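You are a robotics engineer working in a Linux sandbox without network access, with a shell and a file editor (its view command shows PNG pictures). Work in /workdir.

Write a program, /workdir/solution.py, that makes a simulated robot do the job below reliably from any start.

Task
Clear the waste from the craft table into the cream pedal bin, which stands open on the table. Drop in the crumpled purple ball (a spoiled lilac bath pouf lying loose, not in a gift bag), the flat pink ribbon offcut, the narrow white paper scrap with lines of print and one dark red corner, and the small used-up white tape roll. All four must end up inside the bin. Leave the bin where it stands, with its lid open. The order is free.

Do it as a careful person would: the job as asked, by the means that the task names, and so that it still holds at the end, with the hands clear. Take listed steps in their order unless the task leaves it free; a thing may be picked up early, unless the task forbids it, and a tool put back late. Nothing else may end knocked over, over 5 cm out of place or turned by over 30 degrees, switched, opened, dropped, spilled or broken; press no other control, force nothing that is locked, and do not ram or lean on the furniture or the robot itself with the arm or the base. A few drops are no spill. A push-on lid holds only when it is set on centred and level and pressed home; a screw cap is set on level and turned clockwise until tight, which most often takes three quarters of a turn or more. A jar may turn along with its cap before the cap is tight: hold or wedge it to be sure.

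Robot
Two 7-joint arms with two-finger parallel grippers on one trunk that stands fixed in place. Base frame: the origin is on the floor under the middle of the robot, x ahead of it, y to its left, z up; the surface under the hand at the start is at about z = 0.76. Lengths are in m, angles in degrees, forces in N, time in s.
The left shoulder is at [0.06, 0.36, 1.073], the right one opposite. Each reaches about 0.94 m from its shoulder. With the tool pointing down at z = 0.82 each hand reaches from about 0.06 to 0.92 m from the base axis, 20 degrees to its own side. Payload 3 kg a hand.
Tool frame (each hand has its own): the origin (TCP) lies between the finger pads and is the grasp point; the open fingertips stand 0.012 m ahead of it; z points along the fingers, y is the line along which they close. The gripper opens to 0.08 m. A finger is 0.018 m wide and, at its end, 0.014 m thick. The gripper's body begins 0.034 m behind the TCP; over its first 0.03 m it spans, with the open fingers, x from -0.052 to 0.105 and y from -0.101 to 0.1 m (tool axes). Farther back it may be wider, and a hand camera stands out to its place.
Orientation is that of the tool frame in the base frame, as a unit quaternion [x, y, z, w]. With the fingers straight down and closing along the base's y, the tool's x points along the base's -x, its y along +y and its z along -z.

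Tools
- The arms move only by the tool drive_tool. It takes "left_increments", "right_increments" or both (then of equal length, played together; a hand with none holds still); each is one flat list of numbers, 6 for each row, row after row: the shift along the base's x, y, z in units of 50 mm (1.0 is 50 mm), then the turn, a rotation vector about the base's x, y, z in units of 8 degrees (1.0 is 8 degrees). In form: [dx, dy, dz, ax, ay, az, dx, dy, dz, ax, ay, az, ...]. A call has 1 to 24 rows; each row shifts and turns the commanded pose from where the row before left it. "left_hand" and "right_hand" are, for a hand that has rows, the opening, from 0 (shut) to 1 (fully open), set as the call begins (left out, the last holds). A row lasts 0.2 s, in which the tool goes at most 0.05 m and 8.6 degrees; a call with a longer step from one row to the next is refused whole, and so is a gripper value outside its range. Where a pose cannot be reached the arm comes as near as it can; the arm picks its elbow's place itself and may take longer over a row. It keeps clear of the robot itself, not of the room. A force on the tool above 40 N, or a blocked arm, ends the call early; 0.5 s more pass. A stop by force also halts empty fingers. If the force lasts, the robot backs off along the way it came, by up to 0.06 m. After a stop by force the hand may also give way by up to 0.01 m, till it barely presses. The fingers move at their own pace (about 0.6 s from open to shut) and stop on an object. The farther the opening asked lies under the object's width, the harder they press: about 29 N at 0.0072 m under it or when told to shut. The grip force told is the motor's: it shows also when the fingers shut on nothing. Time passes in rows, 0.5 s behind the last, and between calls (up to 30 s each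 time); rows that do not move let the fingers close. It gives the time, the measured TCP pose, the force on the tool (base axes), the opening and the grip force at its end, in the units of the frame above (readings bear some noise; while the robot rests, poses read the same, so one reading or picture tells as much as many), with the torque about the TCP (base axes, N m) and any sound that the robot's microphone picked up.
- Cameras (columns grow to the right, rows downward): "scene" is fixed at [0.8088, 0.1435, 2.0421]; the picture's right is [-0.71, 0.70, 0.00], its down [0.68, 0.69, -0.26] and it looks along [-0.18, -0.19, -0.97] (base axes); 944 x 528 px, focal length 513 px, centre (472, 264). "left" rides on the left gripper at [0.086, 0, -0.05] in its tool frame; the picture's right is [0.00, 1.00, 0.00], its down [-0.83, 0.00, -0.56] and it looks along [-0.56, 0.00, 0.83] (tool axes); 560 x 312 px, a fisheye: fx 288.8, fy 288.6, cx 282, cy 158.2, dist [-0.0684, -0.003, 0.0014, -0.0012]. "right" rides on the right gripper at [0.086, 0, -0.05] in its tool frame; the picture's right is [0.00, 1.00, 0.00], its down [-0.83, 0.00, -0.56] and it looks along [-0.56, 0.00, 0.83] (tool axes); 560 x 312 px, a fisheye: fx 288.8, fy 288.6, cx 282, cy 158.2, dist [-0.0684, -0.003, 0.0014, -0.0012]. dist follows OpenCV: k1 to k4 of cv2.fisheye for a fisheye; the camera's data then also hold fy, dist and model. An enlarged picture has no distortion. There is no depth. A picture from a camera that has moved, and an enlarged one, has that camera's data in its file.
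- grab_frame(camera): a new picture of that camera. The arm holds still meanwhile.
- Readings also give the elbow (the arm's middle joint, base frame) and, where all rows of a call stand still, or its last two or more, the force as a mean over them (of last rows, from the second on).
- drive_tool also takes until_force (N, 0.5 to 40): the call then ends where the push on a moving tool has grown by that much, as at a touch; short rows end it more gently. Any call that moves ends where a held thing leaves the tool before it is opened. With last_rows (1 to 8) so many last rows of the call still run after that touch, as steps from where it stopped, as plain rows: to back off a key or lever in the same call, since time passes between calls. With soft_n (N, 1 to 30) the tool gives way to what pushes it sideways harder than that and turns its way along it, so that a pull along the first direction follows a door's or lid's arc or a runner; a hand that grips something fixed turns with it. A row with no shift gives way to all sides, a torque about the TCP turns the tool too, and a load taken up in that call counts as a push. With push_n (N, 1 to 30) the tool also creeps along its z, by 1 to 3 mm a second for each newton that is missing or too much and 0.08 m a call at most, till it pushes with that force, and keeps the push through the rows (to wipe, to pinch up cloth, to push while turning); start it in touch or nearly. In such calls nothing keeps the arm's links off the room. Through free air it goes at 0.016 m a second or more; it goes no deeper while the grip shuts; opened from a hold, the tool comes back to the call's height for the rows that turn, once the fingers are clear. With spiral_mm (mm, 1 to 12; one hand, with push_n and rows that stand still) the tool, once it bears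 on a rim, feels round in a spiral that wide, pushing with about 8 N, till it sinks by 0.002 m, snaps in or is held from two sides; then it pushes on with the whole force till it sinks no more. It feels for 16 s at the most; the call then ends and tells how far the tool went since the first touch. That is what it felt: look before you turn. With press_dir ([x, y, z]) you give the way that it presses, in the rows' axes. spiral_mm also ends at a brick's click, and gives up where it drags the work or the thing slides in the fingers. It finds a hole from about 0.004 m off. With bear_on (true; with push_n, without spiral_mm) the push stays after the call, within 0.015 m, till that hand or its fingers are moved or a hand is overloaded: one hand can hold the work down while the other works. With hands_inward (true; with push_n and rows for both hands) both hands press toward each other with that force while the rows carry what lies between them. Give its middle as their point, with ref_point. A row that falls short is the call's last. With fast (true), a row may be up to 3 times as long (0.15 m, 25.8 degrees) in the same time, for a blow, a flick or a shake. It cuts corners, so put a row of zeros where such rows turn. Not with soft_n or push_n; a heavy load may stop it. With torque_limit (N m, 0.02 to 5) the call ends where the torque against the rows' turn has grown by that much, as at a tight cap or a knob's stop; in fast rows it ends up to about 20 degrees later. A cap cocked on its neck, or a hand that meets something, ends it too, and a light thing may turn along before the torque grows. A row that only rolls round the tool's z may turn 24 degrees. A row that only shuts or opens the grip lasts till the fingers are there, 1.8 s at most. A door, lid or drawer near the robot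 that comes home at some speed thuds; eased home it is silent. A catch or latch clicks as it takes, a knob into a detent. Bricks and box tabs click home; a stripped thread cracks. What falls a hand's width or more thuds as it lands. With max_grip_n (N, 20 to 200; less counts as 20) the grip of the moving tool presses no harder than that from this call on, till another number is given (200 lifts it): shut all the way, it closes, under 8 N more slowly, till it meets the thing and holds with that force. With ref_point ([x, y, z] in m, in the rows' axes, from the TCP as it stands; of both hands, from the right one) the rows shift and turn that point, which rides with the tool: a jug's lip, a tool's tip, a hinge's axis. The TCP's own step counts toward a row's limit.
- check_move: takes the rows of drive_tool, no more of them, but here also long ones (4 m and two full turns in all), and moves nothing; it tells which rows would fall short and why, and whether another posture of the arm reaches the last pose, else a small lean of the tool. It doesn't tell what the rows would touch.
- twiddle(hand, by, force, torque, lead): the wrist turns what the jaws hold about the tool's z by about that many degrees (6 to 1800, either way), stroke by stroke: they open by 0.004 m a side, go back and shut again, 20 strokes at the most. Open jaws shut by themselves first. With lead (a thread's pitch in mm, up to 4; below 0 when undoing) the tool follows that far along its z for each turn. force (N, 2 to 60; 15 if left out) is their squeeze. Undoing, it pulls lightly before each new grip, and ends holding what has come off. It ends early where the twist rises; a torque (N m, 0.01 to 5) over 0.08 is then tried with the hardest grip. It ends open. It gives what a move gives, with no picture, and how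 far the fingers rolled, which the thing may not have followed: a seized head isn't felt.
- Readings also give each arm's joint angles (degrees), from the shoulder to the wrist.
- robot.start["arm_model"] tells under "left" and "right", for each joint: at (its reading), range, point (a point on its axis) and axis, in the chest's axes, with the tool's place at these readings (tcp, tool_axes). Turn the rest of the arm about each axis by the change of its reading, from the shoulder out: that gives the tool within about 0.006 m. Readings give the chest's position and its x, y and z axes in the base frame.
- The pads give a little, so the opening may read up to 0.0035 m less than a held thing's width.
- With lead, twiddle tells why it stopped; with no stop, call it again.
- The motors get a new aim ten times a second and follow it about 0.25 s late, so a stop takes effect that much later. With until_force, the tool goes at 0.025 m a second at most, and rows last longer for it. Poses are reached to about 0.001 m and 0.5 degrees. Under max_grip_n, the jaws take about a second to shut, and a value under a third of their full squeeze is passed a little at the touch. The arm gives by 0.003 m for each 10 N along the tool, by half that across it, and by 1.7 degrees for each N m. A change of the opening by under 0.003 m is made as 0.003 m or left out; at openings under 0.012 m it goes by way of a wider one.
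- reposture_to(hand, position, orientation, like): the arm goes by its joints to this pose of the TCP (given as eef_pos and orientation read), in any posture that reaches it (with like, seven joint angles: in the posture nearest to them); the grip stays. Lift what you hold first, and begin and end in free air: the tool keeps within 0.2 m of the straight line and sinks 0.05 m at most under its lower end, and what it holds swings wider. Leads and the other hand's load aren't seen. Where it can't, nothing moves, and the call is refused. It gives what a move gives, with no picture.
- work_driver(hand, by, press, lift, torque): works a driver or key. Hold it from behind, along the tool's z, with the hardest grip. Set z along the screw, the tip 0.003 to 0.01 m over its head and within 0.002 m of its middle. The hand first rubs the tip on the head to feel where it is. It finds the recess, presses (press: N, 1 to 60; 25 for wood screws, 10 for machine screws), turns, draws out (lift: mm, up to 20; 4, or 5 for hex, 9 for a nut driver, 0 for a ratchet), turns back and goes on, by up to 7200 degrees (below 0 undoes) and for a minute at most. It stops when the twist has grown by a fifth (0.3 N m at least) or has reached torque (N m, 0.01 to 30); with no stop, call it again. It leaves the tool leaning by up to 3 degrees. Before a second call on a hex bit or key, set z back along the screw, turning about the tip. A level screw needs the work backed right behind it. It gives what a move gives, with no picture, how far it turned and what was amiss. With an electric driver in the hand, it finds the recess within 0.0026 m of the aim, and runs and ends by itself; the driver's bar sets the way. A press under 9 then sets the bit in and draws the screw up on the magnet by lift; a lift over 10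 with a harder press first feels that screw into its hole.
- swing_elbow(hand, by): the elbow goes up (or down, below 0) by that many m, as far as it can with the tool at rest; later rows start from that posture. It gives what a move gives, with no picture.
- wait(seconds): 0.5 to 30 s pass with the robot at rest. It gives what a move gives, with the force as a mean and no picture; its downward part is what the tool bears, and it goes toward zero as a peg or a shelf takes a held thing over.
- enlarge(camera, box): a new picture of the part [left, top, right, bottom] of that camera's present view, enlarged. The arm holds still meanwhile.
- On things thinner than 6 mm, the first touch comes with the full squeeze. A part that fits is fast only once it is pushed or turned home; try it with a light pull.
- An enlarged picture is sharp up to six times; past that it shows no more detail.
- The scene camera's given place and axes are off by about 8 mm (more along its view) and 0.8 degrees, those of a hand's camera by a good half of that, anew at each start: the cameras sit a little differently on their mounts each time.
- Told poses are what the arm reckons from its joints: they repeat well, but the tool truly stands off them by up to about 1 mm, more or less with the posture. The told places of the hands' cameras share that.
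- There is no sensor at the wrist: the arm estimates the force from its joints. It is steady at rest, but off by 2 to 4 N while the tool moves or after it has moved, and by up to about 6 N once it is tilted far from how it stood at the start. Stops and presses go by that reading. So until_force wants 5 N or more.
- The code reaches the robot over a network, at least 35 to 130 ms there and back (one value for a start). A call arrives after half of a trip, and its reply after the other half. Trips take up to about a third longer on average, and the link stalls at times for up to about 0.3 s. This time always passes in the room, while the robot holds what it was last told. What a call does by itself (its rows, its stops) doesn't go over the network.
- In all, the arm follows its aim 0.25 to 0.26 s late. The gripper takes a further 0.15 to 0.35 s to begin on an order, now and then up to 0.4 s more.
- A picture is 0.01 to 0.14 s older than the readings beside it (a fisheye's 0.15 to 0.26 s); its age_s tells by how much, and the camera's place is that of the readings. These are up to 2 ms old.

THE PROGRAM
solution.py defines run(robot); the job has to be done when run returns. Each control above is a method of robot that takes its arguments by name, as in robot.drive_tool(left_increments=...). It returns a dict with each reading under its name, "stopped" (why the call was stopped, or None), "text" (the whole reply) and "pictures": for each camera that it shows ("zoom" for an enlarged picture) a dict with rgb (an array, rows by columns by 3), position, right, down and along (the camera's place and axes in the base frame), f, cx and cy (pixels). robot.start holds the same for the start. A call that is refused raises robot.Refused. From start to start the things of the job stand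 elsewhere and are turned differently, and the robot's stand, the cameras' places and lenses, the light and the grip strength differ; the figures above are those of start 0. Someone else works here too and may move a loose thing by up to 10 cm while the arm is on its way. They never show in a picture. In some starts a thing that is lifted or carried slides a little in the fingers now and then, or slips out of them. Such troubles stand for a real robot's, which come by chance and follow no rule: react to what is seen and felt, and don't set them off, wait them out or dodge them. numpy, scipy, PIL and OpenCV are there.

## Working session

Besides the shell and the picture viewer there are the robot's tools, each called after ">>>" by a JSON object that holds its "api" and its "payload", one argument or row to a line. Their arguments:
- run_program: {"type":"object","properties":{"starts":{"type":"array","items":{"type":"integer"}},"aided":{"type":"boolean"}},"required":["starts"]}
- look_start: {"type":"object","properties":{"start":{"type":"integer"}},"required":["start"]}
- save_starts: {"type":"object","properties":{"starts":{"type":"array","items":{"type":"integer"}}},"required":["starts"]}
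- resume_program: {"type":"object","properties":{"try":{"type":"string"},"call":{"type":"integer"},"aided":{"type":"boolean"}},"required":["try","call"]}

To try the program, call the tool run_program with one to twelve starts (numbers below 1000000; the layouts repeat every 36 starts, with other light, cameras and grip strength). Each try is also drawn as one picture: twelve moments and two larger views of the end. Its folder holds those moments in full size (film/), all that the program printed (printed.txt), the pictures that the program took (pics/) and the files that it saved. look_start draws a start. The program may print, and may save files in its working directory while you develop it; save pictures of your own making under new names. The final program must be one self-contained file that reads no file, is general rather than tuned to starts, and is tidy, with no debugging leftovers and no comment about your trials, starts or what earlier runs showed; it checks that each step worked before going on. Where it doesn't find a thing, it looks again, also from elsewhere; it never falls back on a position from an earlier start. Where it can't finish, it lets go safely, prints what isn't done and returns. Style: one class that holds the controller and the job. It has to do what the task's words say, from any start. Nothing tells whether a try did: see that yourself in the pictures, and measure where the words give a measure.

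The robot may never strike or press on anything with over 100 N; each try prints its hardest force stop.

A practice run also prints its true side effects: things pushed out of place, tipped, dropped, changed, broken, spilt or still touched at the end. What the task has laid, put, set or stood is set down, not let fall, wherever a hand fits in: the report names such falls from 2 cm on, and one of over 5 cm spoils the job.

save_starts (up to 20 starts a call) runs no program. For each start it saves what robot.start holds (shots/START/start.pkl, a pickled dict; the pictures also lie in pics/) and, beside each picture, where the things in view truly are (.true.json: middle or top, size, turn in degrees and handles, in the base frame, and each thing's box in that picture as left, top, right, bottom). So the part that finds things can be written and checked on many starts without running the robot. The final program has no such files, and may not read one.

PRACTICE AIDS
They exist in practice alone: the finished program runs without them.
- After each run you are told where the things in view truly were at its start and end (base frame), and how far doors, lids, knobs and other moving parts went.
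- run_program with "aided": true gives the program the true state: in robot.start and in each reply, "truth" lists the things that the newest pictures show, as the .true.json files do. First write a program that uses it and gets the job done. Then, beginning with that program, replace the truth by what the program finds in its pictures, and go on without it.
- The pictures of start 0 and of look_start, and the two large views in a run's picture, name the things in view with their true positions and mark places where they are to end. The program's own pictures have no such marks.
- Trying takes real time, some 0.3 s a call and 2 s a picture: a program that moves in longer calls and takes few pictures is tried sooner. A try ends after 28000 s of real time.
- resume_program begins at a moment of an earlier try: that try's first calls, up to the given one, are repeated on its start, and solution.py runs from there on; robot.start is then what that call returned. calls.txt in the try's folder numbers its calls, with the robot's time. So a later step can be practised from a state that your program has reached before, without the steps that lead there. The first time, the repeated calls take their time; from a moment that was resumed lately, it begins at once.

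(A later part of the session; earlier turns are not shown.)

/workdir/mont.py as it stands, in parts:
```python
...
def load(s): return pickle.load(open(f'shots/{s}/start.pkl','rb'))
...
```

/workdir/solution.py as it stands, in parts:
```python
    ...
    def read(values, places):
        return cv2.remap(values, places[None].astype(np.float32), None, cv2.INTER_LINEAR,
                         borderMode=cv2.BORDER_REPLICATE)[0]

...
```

```bash
cd /workdir && cat src/70_plan.py src/75_move.py
```

```text
# ---------------------------------------------------------------------- job
class TableClearer:
    """Drives the two arms, one at a time, and does the job."""

    def __init__(self, robot):
        self.robot = robot
        self.readings = robot.start
        self.random = np.random.default_rng(1)
        self.heights = np.full(MAP.shape[:2], CLUTTER_HEIGHT, np.float32)
        self.field = self.table_front = self.bin = self.scene = self.scene_bare = None
        self.shifts = {camera: np.zeros(3) for camera in ("scene", *HANDS)}
        self.last_seen, self.missed = {}, []
        self.trail = {hand: [PARK] for hand in HANDS}

    # ---- planning
    def update_field(self, without=None):
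        """Turns the height map into distances, leaving out the bin and the thing to be picked."""
        if without:
            self.heights[footprint(MAP, without, 0.012)] = 0
        heights = self.heights.copy()
        heights[MAP[..., 0] < self.table_front + 0.015] = 0
        heights[bin_distance(MAP + [0, 0, 0.01], *self.bin) < 0.035] = 0
        heights[np.linalg.norm(MAP[..., :2] - self.bin[0], axis=2) < BIN_RADIUS] = 0
        self.field = clutter_field(heights)

    def rooms(self, hand, joints, loaded=False):
        """The free distance round each of the arm's spheres, for each row of joints."""
        centres = sphere_centres(hand, joints)
        room = np.minimum(bin_distance(centres, *self.bin) - 0.008, field_values(self.field, centres))
        room[:, :FINGERS.start] = np.minimum(room, centres[..., 2] - TABLE_Z + 0.01)[:, :FINGERS.start]
        room[:, FOREARM:] = np.minimum(room, trunk_distance(hand, centres))[:, FOREARM:]
        return (room - RADII)[:, :None if loaded else LOAD]

    def plan_pose(self, hand, target, yaw, leeway, anchor=FINGERTIPS, lean=0.0, penalty=None,
                  loaded=False, hover=0.0):
        """The cheapest clear posture that brings the tool's point `anchor` to `target`, or None.

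        With `hover`, the posture is that from which the tool goes the last stretch, along `way`.
        """
        scale, limit = np.c_[leeway, (1.5, 1)]
        frame = Rotation.from_euler("z", yaw, degrees=True).as_matrix()
        offsets = self.random.uniform(-1, 1, (1500, 7)) * limit
        offsets[:, :3] *= self.random.random((1500, 1))
        flips, seeds = self.random.choice([0, 180], 1500), None
        for spread in (0.3, 0.3, 0.2, 0.1, 0.05, 0.02, 0):
            axes = downward_axes(yaw + flips + offsets[:, 3], lean + offsets[:, 4], offsets[:, 5])
            positions = target + offsets[:, :3] @ frame.T - axes @ anchor
            ways = axes[..., 2] + np.abs(offsets[:, 6:]) * (DOWN - axes[..., 2])
            if seeds is None:
                seeds = posture_seeds(hand, positions, axes, self.random.uniform(-50, 50, 1500))
            joints, reached = solve_joints(hand, positions, axes, seeds, 20)
            above, reached_above = solve_joints(hand, positions - hover * ways, axes, joints,
                                                8 if hover else 0)
            room = np.array([self.rooms(hand, both, loaded).min(1) for both in (joints, above)])
            cost = (((offsets / scale) ** 2).sum(1)
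                    + ((np.maximum(0.035 - room, 0) / 0.01) ** 2).sum(0)
                    + posture_cost(joints) + joint_travel(above, self.joints(hand))
                    + 1000 * ~(reached & reached_above))
            if penalty:
                cost += penalty(positions, axes)
            order = np.argsort(cost)
            if spread:
                parents = order[:20][np.arange(300) % 20]
                noise = spread * self.random.normal(size=(300, 14))
                noise[:20] = 0
                offsets = np.clip(offsets[parents] + noise[:, :7] * limit, -limit, limit)
                flips, seeds = flips[parents], joints[parents] + 50 * noise[:, 7:]
        k = order[0]
        if cost[k] > 1000 or room[:, k].min() < 0.003:
            return None
        return SimpleNamespace(hand=hand, position=positions[k], axes=axes[k], way=ways[k],
                               joints=above[k], cost=cost[k], room=room[:, k], offsets=offsets[k])

    def posture_rates(self, hand, joints, ends, loaded):
        """What it costs to pass through each posture; infinite where there is too little room."""
        positions, axes = tool_pose(hand, joints)
        height = positions[:, 2] - TABLE_Z
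        room = self.rooms(hand, joints, loaded)
        for end, cramped in zip(ends, 0.022 - self.rooms(hand, ends, loaded)):
            room += np.maximum(cramped - 0.1 * joint_travel(joints, end)[:, None], 0)
        room = room.min(1)
        rate = (1 + (np.maximum(0.06 - room, 0) / 0.015) ** 3 + 0.1 * posture_cost(joints)
                + 20 * np.maximum(axes[:, 2, 2] + 0.8, 0))
        if loaded:      # what slips out should not fall far, and land flat on open table
            beside_bin = np.linalg.norm(positions[:, :2] - self.bin[0], axis=1) > 0.08
            clutter = 1 - np.clip(field_values(self.field[..., 8], positions) / 0.15, 0, 1)
            edge = 1 - np.clip((positions[:, 0] - self.table_front) / 0.35, 0, 1)
            rate += beside_bin * 10 * height * (1 + clutter + 3 * edge + 30 * (1 + axes[:, 2, 2]))
        else:
            rate += 20 * np.maximum(0.22 - height, 0)
        return np.where((room > 0.016) & (height > 0.05), rate, np.inf)

    def leg_costs(self, hand, starts, goals, ends, loaded, spacing):
        """The cost of each straight move from joints to joints, tried every `spacing` metres."""
        lengths = joint_travel(starts, goals)
        counts = (lengths / spacing).astype(int) + 1
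        legs = np.repeat(np.arange(len(counts)), counts)
        share = (np.arange(len(legs)) - (np.cumsum(counts) - counts)[legs] + 0.5) / counts[legs]
        joints = starts[legs] + share[:, None] * (goals - starts)[legs]
        rates = self.posture_rates(hand, joints, ends, loaded)
        return np.bincount(legs, rates) / counts * (lengths + 0.06)

    def stepping_stones(self, hand, bases):
        """A random posture near each of the given ones, with the tool mostly more upright."""
        positions, axes = tool_pose(hand, bases)
        size, rise = self.random.random((2, len(bases), 1))
        noise = size * self.random.normal(size=(len(bases), 13))
        positions += 0.07 * noise[:, :3] - DOWN * size * rise * (1.55 - positions[:, 2:])
        turn = size * np.cross(axes[..., 2], DOWN) + noise[:, 3:6] * [0.25, 0.25, 0.6]
        turned = Rotation.from_rotvec(turn).as_matrix() @ axes
        return solve_joints(hand, positions, turned, bases + 20 * noise[:, 6:], 6)[0]

    def link(self, hand, nodes, pairs, loaded, spacing):
        """The matrix of the costs of the legs between the marked pairs of nodes; 0 for the rest."""
        first, second = np.nonzero(np.triu(pairs | pairs.T, 1))
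        costs = np.zeros(pairs.shape)
        costs[first, second] = self.leg_costs(hand, nodes[first], nodes[second], nodes[:2],
                                              loaded, spacing)
        return costs

    def straighten(self, hand, chain, loaded):
        """Makes a chain of postures shorter and roomier, and checks it closely. None if it fails."""
        for spread in (10, 7, 4, 2):
            if chain is not None:
                legs = self.random.integers(len(chain) - 1, size=24)
                nearby = chain[legs] + self.random.random((24, 1)) * (chain[legs + 1] - chain[legs])
                nearby = np.clip(nearby + self.random.normal(0, spread, (24, 7)), JOINT_LOW, JOINT_HIGH)
                nodes = np.vstack([chain[[0, -1]], chain[1:-1], nearby])
                pairs = np.ones((len(nodes), len(nodes)), bool)
                chain = cheapest_chain(nodes, self.link(hand, nodes, pairs, loaded, 0.004 * spread))
        return chain

    def plan_route(self, hand, start, goal, loaded=False):
        """The stops and the cost of a route that leads clear of everything to `goal`, or None.

        A roadmap of postures grows from both ends until it joins them.
        """
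        nodes, costs = np.vstack([start, goal, *self.trail[hand][-25:]]), np.zeros((0, 0))
        for turn in range(20):
            apart = joint_travel(nodes[:, None], nodes)
            pairs = apart.argsort(1).argsort(1) < 12
            pairs[:len(costs)] = False
            costs = (np.pad(costs, (0, len(nodes) - len(costs)))
                     + self.link(hand, nodes, pairs, loaded, 0.025))
            if turn > 1:
                chain = self.straighten(hand, cheapest_chain(nodes, costs), loaded)
                if chain is not None:
                    legs = self.leg_costs(hand, chain[:-1], chain[1:], nodes[:2], loaded, 0.008)
                    return SimpleNamespace(stops=chain[1:], cost=legs.sum())
            lonely = np.isfinite(csgraph.dijkstra(costs, False, [0, 1])) / (apart < 0.2).sum(1)
            sides = [nodes[self.random.choice(len(nodes), 300, p=side / side.sum())] for side in lonely]
            bases = np.vstack(sides)
            bases += self.random.random((600, 1)) ** 3 * (np.vstack(sides[::-1]) - bases)
            stones = self.stepping_stones(hand, bases)
            rates = self.posture_rates(hand, stones, nodes[:2], loaded) * self.random.random(600) ** 4
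            nodes = np.vstack([nodes, *(half[np.argsort(rate)[:50]] for half, rate
                                        in zip(np.split(stones, 2), np.split(rates, 2)))])
        return None

    # ---- moving
    def joints(self, hand):
        return np.array(self.readings[hand + "_joint angles"], float)

    def pose(self, hand):
        return (np.array(self.readings[hand + "_eef_pos"], float),
                Rotation.from_quat(self.readings[hand + "_orientation"]).as_matrix())

    def gap(self, hand):
        return self.readings[hand + "_finger_gap"]

    def drive(self, hand, position=None, axes=None, step=0.02, rows=1, opening=None, **options):
        """Moves the tool straight to a pose, or holds it still. Tells why it stopped, if it did."""
        here, here_axes = self.pose(hand)
        shift = np.zeros(3) if position is None else position - here
        turn = np.zeros(3) if axes is None else Rotation.from_matrix(axes @ here_axes.T).as_rotvec(True)
        rows = int(np.ceil(max(rows, np.linalg.norm(shift) / step, np.linalg.norm(turn) / 6)))
        row = (np.r_[shift / 0.05, turn / 8] / rows).tolist()
        if opening is not None:
            options[hand + "_hand"] = opening / 0.08
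        for done in range(0, rows, 24):
            options[hand + "_increments"] = row * min(24, rows - done)
            self.readings = self.robot.drive_tool(**options)
            if self.readings["stopped"]:
                break
        return self.readings["stopped"]

    def reposture(self, hand, joints):
        """Moves the arm a short way by its joints. Tells whether it came to that posture."""
        positions, axes = tool_pose(hand, joints)
        try:
            self.readings = self.robot.reposture_to(
                hand=hand, position=positions[0].tolist(), like=joints.tolist(),
                orientation=Rotation.from_matrix(axes[0]).as_quat().tolist())
        except self.robot.Refused:
            return False
        planned, reached = sphere_centres(hand, np.array([joints, self.joints(hand)]))
        return not self.readings["stopped"] and np.abs(planned - reached).max() < 0.04

    def follow(self, hand, route):
        """Goes along a route in short parts. Tells whether the arm got to its end."""
        for goal in route:
            start = self.joints(hand)
            parts = np.linspace(start, goal, int(np.abs(goal - start).max() / 30) + 2)[1:]
            if not all(self.reposture(hand, joints) for joints in parts):
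                return False
            self.trail[hand].append(goal)
        return True

    def travel(self, hand, goal, route=None, loaded=False):
        """Takes an arm to a posture by a clear route, after parking the other. Tells whether it did."""
        if goal is not PARK and not self.travel(HANDS[hand == "right"], PARK):
            return False
        if joint_travel(self.joints(hand), goal) < (0.1 if goal is PARK else 0.003):
            return True
        for _ in range(3):
            route = route or self.plan_route(hand, self.joints(hand), goal, loaded)
            if route and self.follow(hand, route.stops):
                return True
            if loaded and self.readings["stopped"]:
                break
            route = None
        return False

    def park(self):
        for hand in HANDS:
            self.travel(hand, PARK)
```

```bash
cd /workdir && cat src/77_look.py src/80_job.py; cat dev_log.py dev_inject.py ev.sh
```

```text
    # ---- looking
    def picture(self, camera, box=None):
        if box is None:
            picture = self.robot.grab_frame(camera=camera)["pictures"][camera]
        else:
            picture = self.robot.enlarge(camera=camera, box=[int(v) for v in box])["pictures"]["zoom"]
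        picture["position"] = picture["position"] + self.shifts[camera] @ camera_axes(picture)
        return picture

    def carve(self, picture):
        """Lowers the height map wherever a hand's picture shows bare table."""
        expected = sample(self.scene, self.scene_bare, table_points(picture), False) > 0
        bare = bare_table(picture, bin_mask(picture, *self.bin), expected)
        self.heights = np.minimum(self.heights, column_heights(picture, bare))

    def sweep(self):
        """Wide and enlarged pictures of the table, taken by each hand from above the lid."""
        wide, close = [], []
        for hand in HANDS:
            for joints in SURVEY:
                self.follow(hand, [joints])
                wide.append(self.picture(hand))
                close += [self.picture(hand, (left, 10, left + 280, 290)) for left in (30, 250)]
            shift = camera_shift(wide[-3:], *self.pose(hand))
            self.shifts[hand] += shift
            for picture in wide[-3:] + close[-6:]:
                picture["position"] += shift @ camera_axes(picture)
            self.follow(hand, [PARK])
        return wide, close

    def survey(self):
        """Finds the bin, maps what stands in the way and notes where the waste seems to lie."""
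        for hand in HANDS:
            position = self.pose(hand)[0]
            self.drive(hand, np.r_[position[:2], max(position[2], SAFE_Z)], step=0.04, opening=0.08)
        for hand in HANDS:
            self.follow(hand, [PARK])
        for _ in range(2):
            self.scene = self.picture("scene")
            wide, close = self.sweep()
            self.bin = locate_bin(self.scene, wide)
            if self.bin:
                break
        else:
            return False
        points, light = table_points(self.scene), tones(self.scene["rgb"])[..., 0]
        expected = ((np.linalg.norm(points[..., :2] - self.bin[0], axis=2) < 0.6)
                    & (light > np.percentile(light, 60)))
        self.scene_bare = bare_table(self.scene, bin_mask(self.scene, *self.bin), expected).astype(np.uint8)
        for picture in close:
            self.carve(picture)
        bare = self.heights == 0
        self.table_front = np.percentile(MAP[bare.argmax(0), 0, 0][bare.any(0)], 35)
        self.update_field()
        tiles = self.scene_tiles()
        for name in THINGS:
            self.last_seen[name] = (self.likely_spots(name, tiles, 0.45)
                                    or self.likely_spots(name, tiles + close, 0.15))
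        return True

    def scene_tiles(self):
        """Enlarged pictures that together show all of the table that the arms can reach."""
        self.park()
        height, width = self.scene["rgb"].shape[:2]
        points = table_points(self.scene)
        wanted = ((points[..., 0] > self.table_front) & (grow(self.scene_bare, 15))
                  & (np.hypot(points[..., 0] - SHOULDER[0], np.abs(points[..., 1]) + SHOULDER[1]) < 0.95))
        boxes = [(left, top, left + int(0.4 * width), top + int(0.4 * height))
                 for top in np.linspace(0, 0.6 * height, 3).astype(int)
                 for left in np.linspace(0, 0.6 * width, 3).astype(int)]
        return [self.picture("scene", box) for box in boxes
                if wanted[box[1]:box[3], box[0]:box[2]].mean() > 0.03]

    def find(self, name, pictures, least, near=None):
        """The places that look like the thing with at least this score, the likeliest first."""
        places = []
        for picture in pictures:
            points = table_points(picture)[..., :2]
            low = np.maximum(points.min((0, 1)), (self.table_front - 0.02, MAP_LOW[1]))
            high = np.minimum(points.max((0, 1)), MAP_HIGH)
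            if near is not None:
                low, high = np.maximum(low, near - 0.25), np.minimum(high, near + 0.25)
            plan = table_plan(picture, bin_mask(picture, *self.bin), low, high, THINGS[name].height)
            if plan:
                places += THINGS[name].find(plan)
        return sorted((place for place in places if place.score > least), key=lambda place: -place.score)

    def likely_spots(self, name, pictures, least):
        """Up to three spots, well apart, at which the pictures seem to show the thing."""
        spots = []
        for place in self.find(name, pictures, least):
            if all(np.linalg.norm(place.centre - spot) > 0.1 for spot in spots):
                spots.append(place.centre)
        return spots[:3]

    def look_down(self, name, spot):
        """Looks at a spot from above with a hand's camera. Gives the thing's place, if it is there."""
        target = np.r_[spot, TABLE_Z]

        def hidden(positions, axes):
            sight = np.linspace(target + [0, 0, 0.05], positions + axes @ CAMERA_PLACE, 12)
            return (np.maximum(0.08 - bin_distance(sight, *self.bin).min(0), 0) / 0.03) ** 2

        anchor = CAMERA_PLACE + 0.55 * CAMERA_AXES[:, 2]
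        views = [self.plan_pose(hand, target, 0, LOOK_LEEWAY, anchor, -34, hidden) for hand in HANDS]
        for view in sorted(filter(None, views), key=lambda view: view.cost):
            if self.travel(view.hand, view.joints):
                picture = self.picture(view.hand, (142, 16, 422, 296))
                self.carve(picture)
                return next(iter(self.find(name, [picture], 0.4, spot)), None)
        return None

    def spots_to_try(self, name):
        """Where the thing was last seen; after that, where ever wider looks suggest it."""
        yield from self.last_seen[name]
        yield from self.likely_spots(name, self.scene_tiles(), 0.15)
        self.park()
        yield from self.likely_spots(name, self.sweep()[1], 0.15)

    def locate(self, name):
        """The thing's place as seen from above, or None."""
        place = next(filter(None, (self.look_down(name, spot) for spot in self.spots_to_try(name))), None)
        self.last_seen[name] = [place.centre] if place else []
        return place

    # ---- the job
    def plan_pick(self, name, place, hand):
        """A grasp together with the route from it to where the hand lets go over the bin, or None."""
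        thing = THINGS[name]
        self.update_field(place)
        grasp = self.plan_pose(hand, np.r_[place.centre, TABLE_Z + 0.002], place.angle + thing.yaw,
                               thing.leeway, hover=HOVER)
        spot = grasp and self.plan_pose(hand, np.r_[self.bin[0], RIM_Z + 0.01], 0, DROP_LEEWAY, loaded=True)
        carry = spot and self.plan_route(hand, grasp.joints, spot.joints, loaded=True)
        if not carry:
            return None
        grasp.carry, grasp.cost = carry, grasp.cost + spot.cost + carry.cost
        return grasp

    def slight_shift(self, name, hand, centre, most):
        """How far the hand's camera shows the thing off `centre`; None if it isn't that near.

        A thing that was missed there before, and that a look from above has since found in the
        same place, is only hard to see from close by.
        """
        for place in self.find(name, [self.picture(hand)], 0.02, centre):
            if np.linalg.norm(place.centre - centre) < most:
                return place.centre - centre
        if any(np.linalg.norm(spot - centre) < 0.012 for spot in self.missed):
            return np.zeros(2)
        self.missed.append(centre)
        return None

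    def approach(self, name, place, grasp):
        """Aims the open fingers from just over a thing. Tells whether it still lies between them."""
        hand = grasp.hand
        shift = self.slight_shift(name, hand, place.centre, 0.018)
        if shift is None:
            return False
        grasp.position[:2] += shift
        self.drive(hand, grasp.position - HOVER * grasp.way, grasp.axes, opening=THINGS[name].opening)
        stopped = self.drive(hand, grasp.position - LAST_LOOK * grasp.way, grasp.axes, step=0.012)
        if not stopped and self.slight_shift(name, hand, place.centre + shift, 0.01) is not None:
            return True
        self.drive(hand, grasp.position - HOVER * grasp.way, opening=0.08)
        return False

    def holds(self, name, hand):
        return self.gap(hand) > THINGS[name].grip * 1.02 + 0.0004

    def pick(self, name, grasp):
        """Lowers the fingertips to the table, grips and lifts. Tells whether the thing came up."""
        thing, hand, along = THINGS[name], grasp.hand, grasp.way
        self.drive(hand, grasp.position - 0.006 * along, grasp.axes, step=0.004, until_force=6)
        for force in (5, 8):
            self.drive(hand, grasp.position + 0.008 * along, grasp.axes, step=0.0015, until_force=force)
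            landed = self.pose(hand)[0][2] < grasp.position[2] + 0.005
            if landed:
                break
        if landed and thing.grip:
            self.drive(hand, self.pose(hand)[0] + [0, 0, 0.0005], rows=5, opening=thing.grip)
        elif landed:
            self.drive(hand, rows=3, push_n=5, press_dir=[0, 0, -1])
            self.drive(hand, rows=8, opening=0, push_n=5, press_dir=[0, 0, -1])
        self.drive(hand, grasp.position - HOVER * along)
        if landed and self.holds(name, hand):
            return True
        self.drive(hand, grasp.position - HOVER * along, rows=4, opening=0.08)
        return False

    def drop(self, name, grasp):
        """Carries the thing over the bin and lets it go. Tells whether it left the hand there."""
        hand = grasp.hand
        there = self.travel(hand, grasp.carry.stops[-1], grasp.carry, loaded=True)
        if not there and self.holds(name, hand) and self.travel(hand, grasp.joints, loaded=True):
            self.drive(hand, grasp.position, grasp.axes, step=0.005, until_force=5)
            self.drive(hand, rows=4, opening=0.08)
            self.drive(hand, grasp.position - HOVER * grasp.way)
        held = self.holds(name, hand)
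        self.drive(hand, rows=6, opening=0.08)
        position = self.pose(hand)[0]
        if not (there and held):
            self.last_seen[name] = [position[:2]]
            return False
        self.drive(hand, rows=6, opening=0)
        empty = self.gap(hand) < 0.0004
        self.drive(hand, rows=4, opening=0.08)
        return empty

    def clear(self, name):
        """One try at putting a thing into the bin. Tells whether it worked."""
        place = self.locate(name)
        grasp = place and cheapest(self.plan_pick(name, place, hand) for hand in HANDS)
        return bool(grasp and self.travel(grasp.hand, grasp.joints) and self.approach(name, place, grasp)
                    and self.pick(name, grasp) and self.drop(name, grasp))

    def still_on_table(self):
        """The names of the things that a fresh look finds on the table."""
        tiles = self.scene_tiles()
        for name in THINGS:
            self.last_seen[name] = self.likely_spots(name, tiles, 0.4)
        return [name for name in THINGS
                if any(self.look_down(name, spot) for spot in self.last_seen[name])]

    def run(self):
        if not self.survey():
            print("Not done: the bin was not found, so all the waste is still on the table.")
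            return
        left = list(THINGS)
        for _ in range(9):
            left = [name for name in left if not self.clear(name)] or self.still_on_table()
            if not left:
                break
        self.park()
        print("Not in the bin: " + ", ".join(left) if left else "All four things are in the bin.")


def run(robot):
    TableClearer(robot).run()

# ======================= development only
import time as _time, resource as _res
_res.setrlimit(_res.RLIMIT_CPU,(1200,1200))
np.set_printoptions(precision=3,suppress=True,linewidth=200)
_LOG=open('log.txt','w')
def L(*a): print(*a,file=_LOG,flush=True)
NAMES={'ribbon':'ribbon offcut','pouf':'packed bath pouf','paper':'paper scrap','tape':'tape roll'}
META=[]
class Spy:
    def __init__(s,r):
        s.r=r; s.start=r.start; s.Refused=r.Refused; s.truth={}; s.job=None; s.n=0; s.note(r.start)
    def note(s,r):
        for t in r.get('truth') or []: s.truth[t['name']]=t
    def __getattr__(s,k):
        f=getattr(s.r,k)
        def g(**a):
            s.n+=1
            try: r=f(**a)
            except s.Refused as e:
                L(s.n,k,'REFUSED',e); raise
            s.note(r)
            if k in('drive_tool','reposture_to','swing_elbow'):
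                h=a.get('hand') or ('left' if 'left_increments' in a else 'right'); q=np.array(r[h+'_joint angles'])
                ex={x:y for x,y in a.items() if x in('until_force','push_n','left_hand','right_hand')}
                room=s.job.rooms(h,q[None]).min() if s.job.field is not None else 9
                snd=[l for l in r['text'].split('\n') if 'heard' in l]
                L(s.n,k[:5],h[0],'t%.1f'%r['t'],np.array(r[h+'_eef_pos']),'q',np.round(q).astype(int),'dq',np.round(q-a['like']).astype(int) if 'like' in a else '','F',np.round(r[h+'_contact_force'],1),'gap',r[h+'_finger_gap'],'room %.3f'%room,ex or '',r['stopped'] or '',snd or '')
            else:
                import sys
                fr=sys._getframe(2); who=fr.f_code.co_name if fr.f_code.co_name[0]!='<' else fr.f_back.f_code.co_name
                L(s.n,k,a,who)
                if r.get('pictures'): META.append(dict(who=who,name=fr.f_locals.get('name'),camera=a['camera'],zoom=k=='enlarge',truth=r.get('truth'),tool={h:[s.job.readings[h+'_eef_pos'],s.job.readings[h+'_orientation'],s.job.readings[h+'_finger_gap']] for h in HANDS}))
            return r
        return g
def _wrap(name,fmt):
    f=getattr(TableClearer,name)
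    def g(self,*a,**k):
        r=f(self,*a,**k); L('>>',name,fmt(self,a,r)); return r
    setattr(TableClearer,name,g)
_wrap('plan_pose',lambda s,a,r: r and (r.hand,'cost %.1f rooms %s'%(r.cost,r.room),r.offsets,r.position,np.round(r.joints)))
_wrap('plan_route',lambda s,a,r: r is not None and (a[0],len(r.stops),round(r.cost,1)))
_wrap('pick',lambda s,a,r:(a[0],r)); _wrap('drop',lambda s,a,r:(a[0],r)); _wrap('approach',lambda s,a,r:(a[0],bool(r))); _wrap('clear',lambda s,a,r:(a[0],r)); _wrap('still_on_table',lambda s,a,r:r); _wrap('find',lambda s,a,r:(a[0],len(a[1]),[(p.centre,round(float(p.angle)),round(p.score,2)) for p in r[:4]])); _wrap('look_down',lambda s,a,r:(a[0],a[1],bool(r))); _wrap('slight_shift',lambda s,a,r:(a[0],r))
_wrap('survey',lambda s,a,r:(s.bin and (s.bin[0],np.degrees(s.bin[1])),s.table_front,s.last_seen,s.shifts))
def run(robot):
    spy=Spy(robot); J=TableClearer(spy); spy.job=J
    try: J.run()
    finally:
        np.save('heights.npy',J.heights); import json; json.dump(META,open('meta.json','w')); L('cpu',_time.process_time())

# ======================= development only: lets go on the way, to test the recovery
_rng=np.random.default_rng(int(_time.time()*1000)%2**31); _S=dict(name=None,z=9,n={})
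_drop0,_rep0=TableClearer.drop,TableClearer.reposture
def _drop(self,name,grasp):
    n=_S['n'][name]=_S['n'].get(name,0)+1
    _S.update(name=name,z=_rng.uniform(.87,1.12) if n<=INJECT.get(name,0) else 9)
    try: return _drop0(self,name,grasp)
    finally: _S['z']=9
def _rep(self,hand,joints):
    z0,z1=self.pose(hand)[0][2],tool_pose(hand,joints)[0][0,2]
    if z1<_S['z']: return _rep0(self,hand,joints)
    q=self.joints(hand); _rep0(self,hand,q+(joints-q)*np.clip((_S['z']-z0)/max(z1-z0,1e-3),.05,1)); _S['z']=9
    p,A=self.pose(hand); self.drive(hand,rows=12,opening=.08); self.robot.truth.pop(NAMES[_S['name']],None); self.robot.grab_frame(camera='scene')
    t=self.robot.truth.get(NAMES[_S['name']])
    L('>> INJECT',_S['name'],p,'tilt %.0f'%np.degrees(np.arccos(-A[2,2])),'front %.2f'%self.table_front,'bin',self.bin[0],'landed',t and (t['centre'],'tilt',t.get('tilt'),'off',np.array(t['centre'][:2])-p[:2]))
    self.readings['stopped']='injected'; return False
TableClearer.drop,TableClearer.reposture=_drop,_rep
#!/bin/bash
# short event summary of runs
for d in "$@"; do echo -n "$(basename $d): "; awk '/^>> (approach|pick|drop|clear|look_down)/{ if ($0 ~ /False/) printf "%s%s FAIL; ",$2,$3 } /REFUSED/{printf "refused@%s; ",$1} /left the tool/{printf "SLIP@%s %s %s %s %s; ",$1,$5,$6,$7,$8} /plan_route False/{printf "noroute; "} /room/{for(i=1;i<=NF;i++) if($i=="room" && $1!=">>" && $(i+1)<0.012) printf "room%s@%s; ",$(i+1),$1} /^cpu/{printf "cpu %d",$2}' $d/log.txt; echo; done
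```

```bash
cd /workdir && cat src/*.py dev_log.py > solution.py && python -c "import ast;ast.parse(open('solution.py').read())" && ls runs | tail -20 && cat util.py off.py pv.py show.py t27.py && python - <<'E'
import json
t=json.load(open('shots/0/pics/000_scene.true.json'))
print(json.dumps(t)[:3000])
E
```

```text
016_start14
016_start17
016_start25
016_start27
016_start31
016_start34
017_start40
017_start41
017_start42
017_start43
017_start44
017_start45
017_start46
017_start47
018_start12
018_start13
018_start15
018_start16
018_start19
018_start20
import json,glob,cv2,pickle,numpy as np,os,re
from m import mont
def loadpic(f):
    c=json.load(open(f[:-3]+'json'))
    c={k:(np.array(v) if isinstance(v,list) else v) for k,v in c.items()}
    c['rgb']=cv2.imread(f)[...,::-1].copy(); c['file']=f
    return c
def runpics(d): return [loadpic(f) for f in sorted(glob.glob(d+'/pics/*.png'))]
def truth(s):
    T={}
    for c in ['scene','left','right']:
        for t in json.load(open(f'shots/{s%36}/pics/000_{c}.true.json'))['things']: T.setdefault(t['name'],t)
    return T
def start(s): return pickle.load(open(f'shots/{s}/start.pkl','rb'))
def lib():
    g={}
    exec(compile(''.join(open(f).read() for f in sorted(glob.glob('src/*.py'))),'lib','exec'),g)
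    return g
def tagged(d):
    P=runpics(d)[3:]; M=json.load(open(d+'/meta.json')); assert len(P)==len(M),(d,len(P),len(M))
    for p,m in zip(P,M): p.update(m)
    return P
# offline planning harness
from util import *
import time
g=lib(); globals().update(g); np.set_printoptions(precision=3,suppress=True,linewidth=200)
exec(open('dev_aid.py').read().split('def _find')[0])
NAMES={'ribbon':'ribbon offcut','pouf':'packed bath pouf','paper':'paper scrap','tape':'tape roll'}
def world(d):
    s=int(d.split('start')[-1])
    l=[x for x in open(d+'/log.txt') if x.startswith('>> survey')][0]
    m=re.search(r'array\(\[(.*?)\]\), np.float64\((.*?)\)\), np.float64\((.*?)\)',l)
    J=TableClearer(SimpleNamespace(start={h+'_joint angles':PARK for h in HANDS}))
    J.bin=(np.array(m[1].split(','),float),np.radians(float(m[2]))); J.table_front=float(m[3]); J.heights=np.load(d+'/heights.npy')
    T=truth(s); J.places={n:true_place(n,T[v]) for n,v in NAMES.items() if v in T}; J.update_field()
    return J
# picture, plan views and cue values: pv.py run:num:name ...
from data import *
import sys
ims=[]
def spy(*cues):
    v=L0(*cues); spy.last=[(round(float(c[0]),4),round(float(L0(c)),2)) for c in cues]; return v
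L0=g['likeness']; g['likeness']=spy
for a in sys.argv[1:]:
    run,num,name=a.split(':'); d='runs/'+run.replace('_','_start'); J=world(d)
    p=[p for p in samples((d,)) if p['file'].split('/')[-1][:3]==num][0]
    if p['camera']=='scene': c=J.places[name].centre
    elif p['zoom']: c=table_points(p)[p['rgb'].shape[0]//2,p['rgb'].shape[1]//2,:2]
    else:
        A=Rotation.from_quat(p['tool'][p['camera']][1]).as_matrix(); o=np.array(p['tool'][p['camera']][0]); c=(o+A[:,2]*(o[2]-.772)/-A[2,2])[:2]
    plan=table_plan(p,bin_mask(p,*J.bin),c-.2,c+.2,THINGS[name].height)
    C=[(f,spy.last) for f in THINGS[name].find(plan)]
    for f,cu in sorted([x for x in C if np.linalg.norm(x[0].centre-c)<.07],key=lambda x:-x[0].score)[:2]: print(a,(f.centre-c).round(3),round(f.angle),round(f.score,2),[(k,*x) for k,x in enumerate(cu) if x[1]<.9])
    im=p['rgb'][...,::-1]; im=cv2.resize(im,None,fx=320/im.shape[0],fy=320/im.shape[0],interpolation=cv2.INTER_AREA)
    row=[np.pad(im,((0,0),(0,max(0,580-im.shape[1])),(0,0)))]+[np.dstack([np.clip(v[:320,:320]+128,0,255).astype(np.uint8)]*3) for v in(plan.tint[...,0]*300,(plan.tint[...,1]+plan.tint[...,2])*800,plan.tint[...,2]*1200)]
    ims.append(np.hstack(row))
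mont(ims,1,'v/a.png')
from data import *
import sys
d,name=sys.argv[1:3]; kinds=sys.argv[3].split(',') if len(sys.argv)>3 else ('hover','last','down')
ims=[]
for p in samples((d,)):
    if p['name']==name and p['kind'] in kinds:
        im=p['rgb'][...,::-1].copy(); im=cv2.resize(im,None,fx=312/im.shape[0],fy=312/im.shape[0],interpolation=cv2.INTER_AREA)
        cv2.putText(im,p['file'].split('/')[-1][:3]+' '+p['kind'],(5,15),0,.5,(0,255,0),1); ims.append(im)
mont(ims[:int(sys.argv[4]) if len(sys.argv)>4 else 12],3,'v/a.png')
from data import *
import dev_guard
ims=[]
cases=[('12','paper'),('13','paper'),('15','paper'),('16','paper'),('19','paper'),('20','paper'),('16','tape'),('15','ribbon'),('12','ribbon'),('13','pouf'),('15','pouf'),('12','pouf')]
keep=[]
for s,name in cases:
    d='runs/018_start'+s; M=json.load(open(d+'/meta.json')); F=sorted(glob.glob(d+'/pics/*.png'),key=lambda f:int(f.split('/')[-1].split('_')[0]))[3:]
    ks=[k for k,m in enumerate(M) if m['who']=='look_down' and m['name']==name]
    k=ks[1 if name in('paper','ribbon') else 2 if name=='tape' else 3]; p=loadpic(F[k]); p.update(M[k]); t=[t for t in p['truth'] if t['name']==NAMES[name]][0]
    rgb,cov,G=crop(p,t['centre'],.12,.0008); im=rgb[...,::-1].copy(); cv2.putText(im,s+name,(4,14),0,.5,(0,255,0),1); ims.append(im); keep.append((s,name,p,t))
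pickle.dump(keep,open('v/lost.pkl','wb')); mont(ims,6,'v/a.png')
{"time_s": 0.0, "things": [{"name": "packed bath pouf", "centre": [0.652, -0.321, 0.772], "size": [0.07, 0.024, 0.096], "yaw": 0.0, "tilt": 93, "foot_top_z": [0.752, 0.792], "box": [380, 207, 411, 242]}, {"name": "pedal bin", "centre": [0.575, -0.019, 0.932], "size": [0.25, 0.25, 0.345], "yaw": 97.0, "tilt": 0, "foot_top_z": [0.76, 1.105], "box": [440, 188, 570, 335]}, {"name": "paper scrap", "centre": [0.833, -0.352, 0.761], "corners": [[0.891, -0.354, 0.76], [0.879, -0.316, 0.76], [0.774, -0.35, 0.76], [0.786, -0.388, 0.76]], "top_z": 0.761, "own_corners": [[0.879, -0.316, 0.76], [0.774, -0.35, 0.76], [0.786, -0.388, 0.76], [0.891, -0.354, 0.76]], "lies_open": 1.0, "box": [319, 244, 353, 287]}, {"name": "ribbon offcut", "centre": [0.84, -0.217, 0.762], "corners": [[0.889, -0.226, 0.77], [0.807, -0.185, 0.766], [0.812, -0.229, 0.764], [0.857, -0.257, 0.769]], "top_z": 0.77, "box": [351, 295, 386, 315]}, {"name": "tape roll", "centre": [0.814, 0.316, 0.769], "size": [0.043, 0.043, 0.019], "yaw": -55.0, "tilt": 0, "foot_top_z": [0.76, 0.779], "box": [519, 445, 538, 465]}, {"name": "pedal bin lid", "centre": [0.428, -0.037, 1.234], "handles": [[0.431, -0.036, 1.37]], "moves": "turns", "axis": [0.12, -0.99, 0.0], "pivot": [0.451, -0.034, 1.109], "now": 94.0, "shut_open": [0.0, 94.0], "box": [498, 106, 624, 219]}]}
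```

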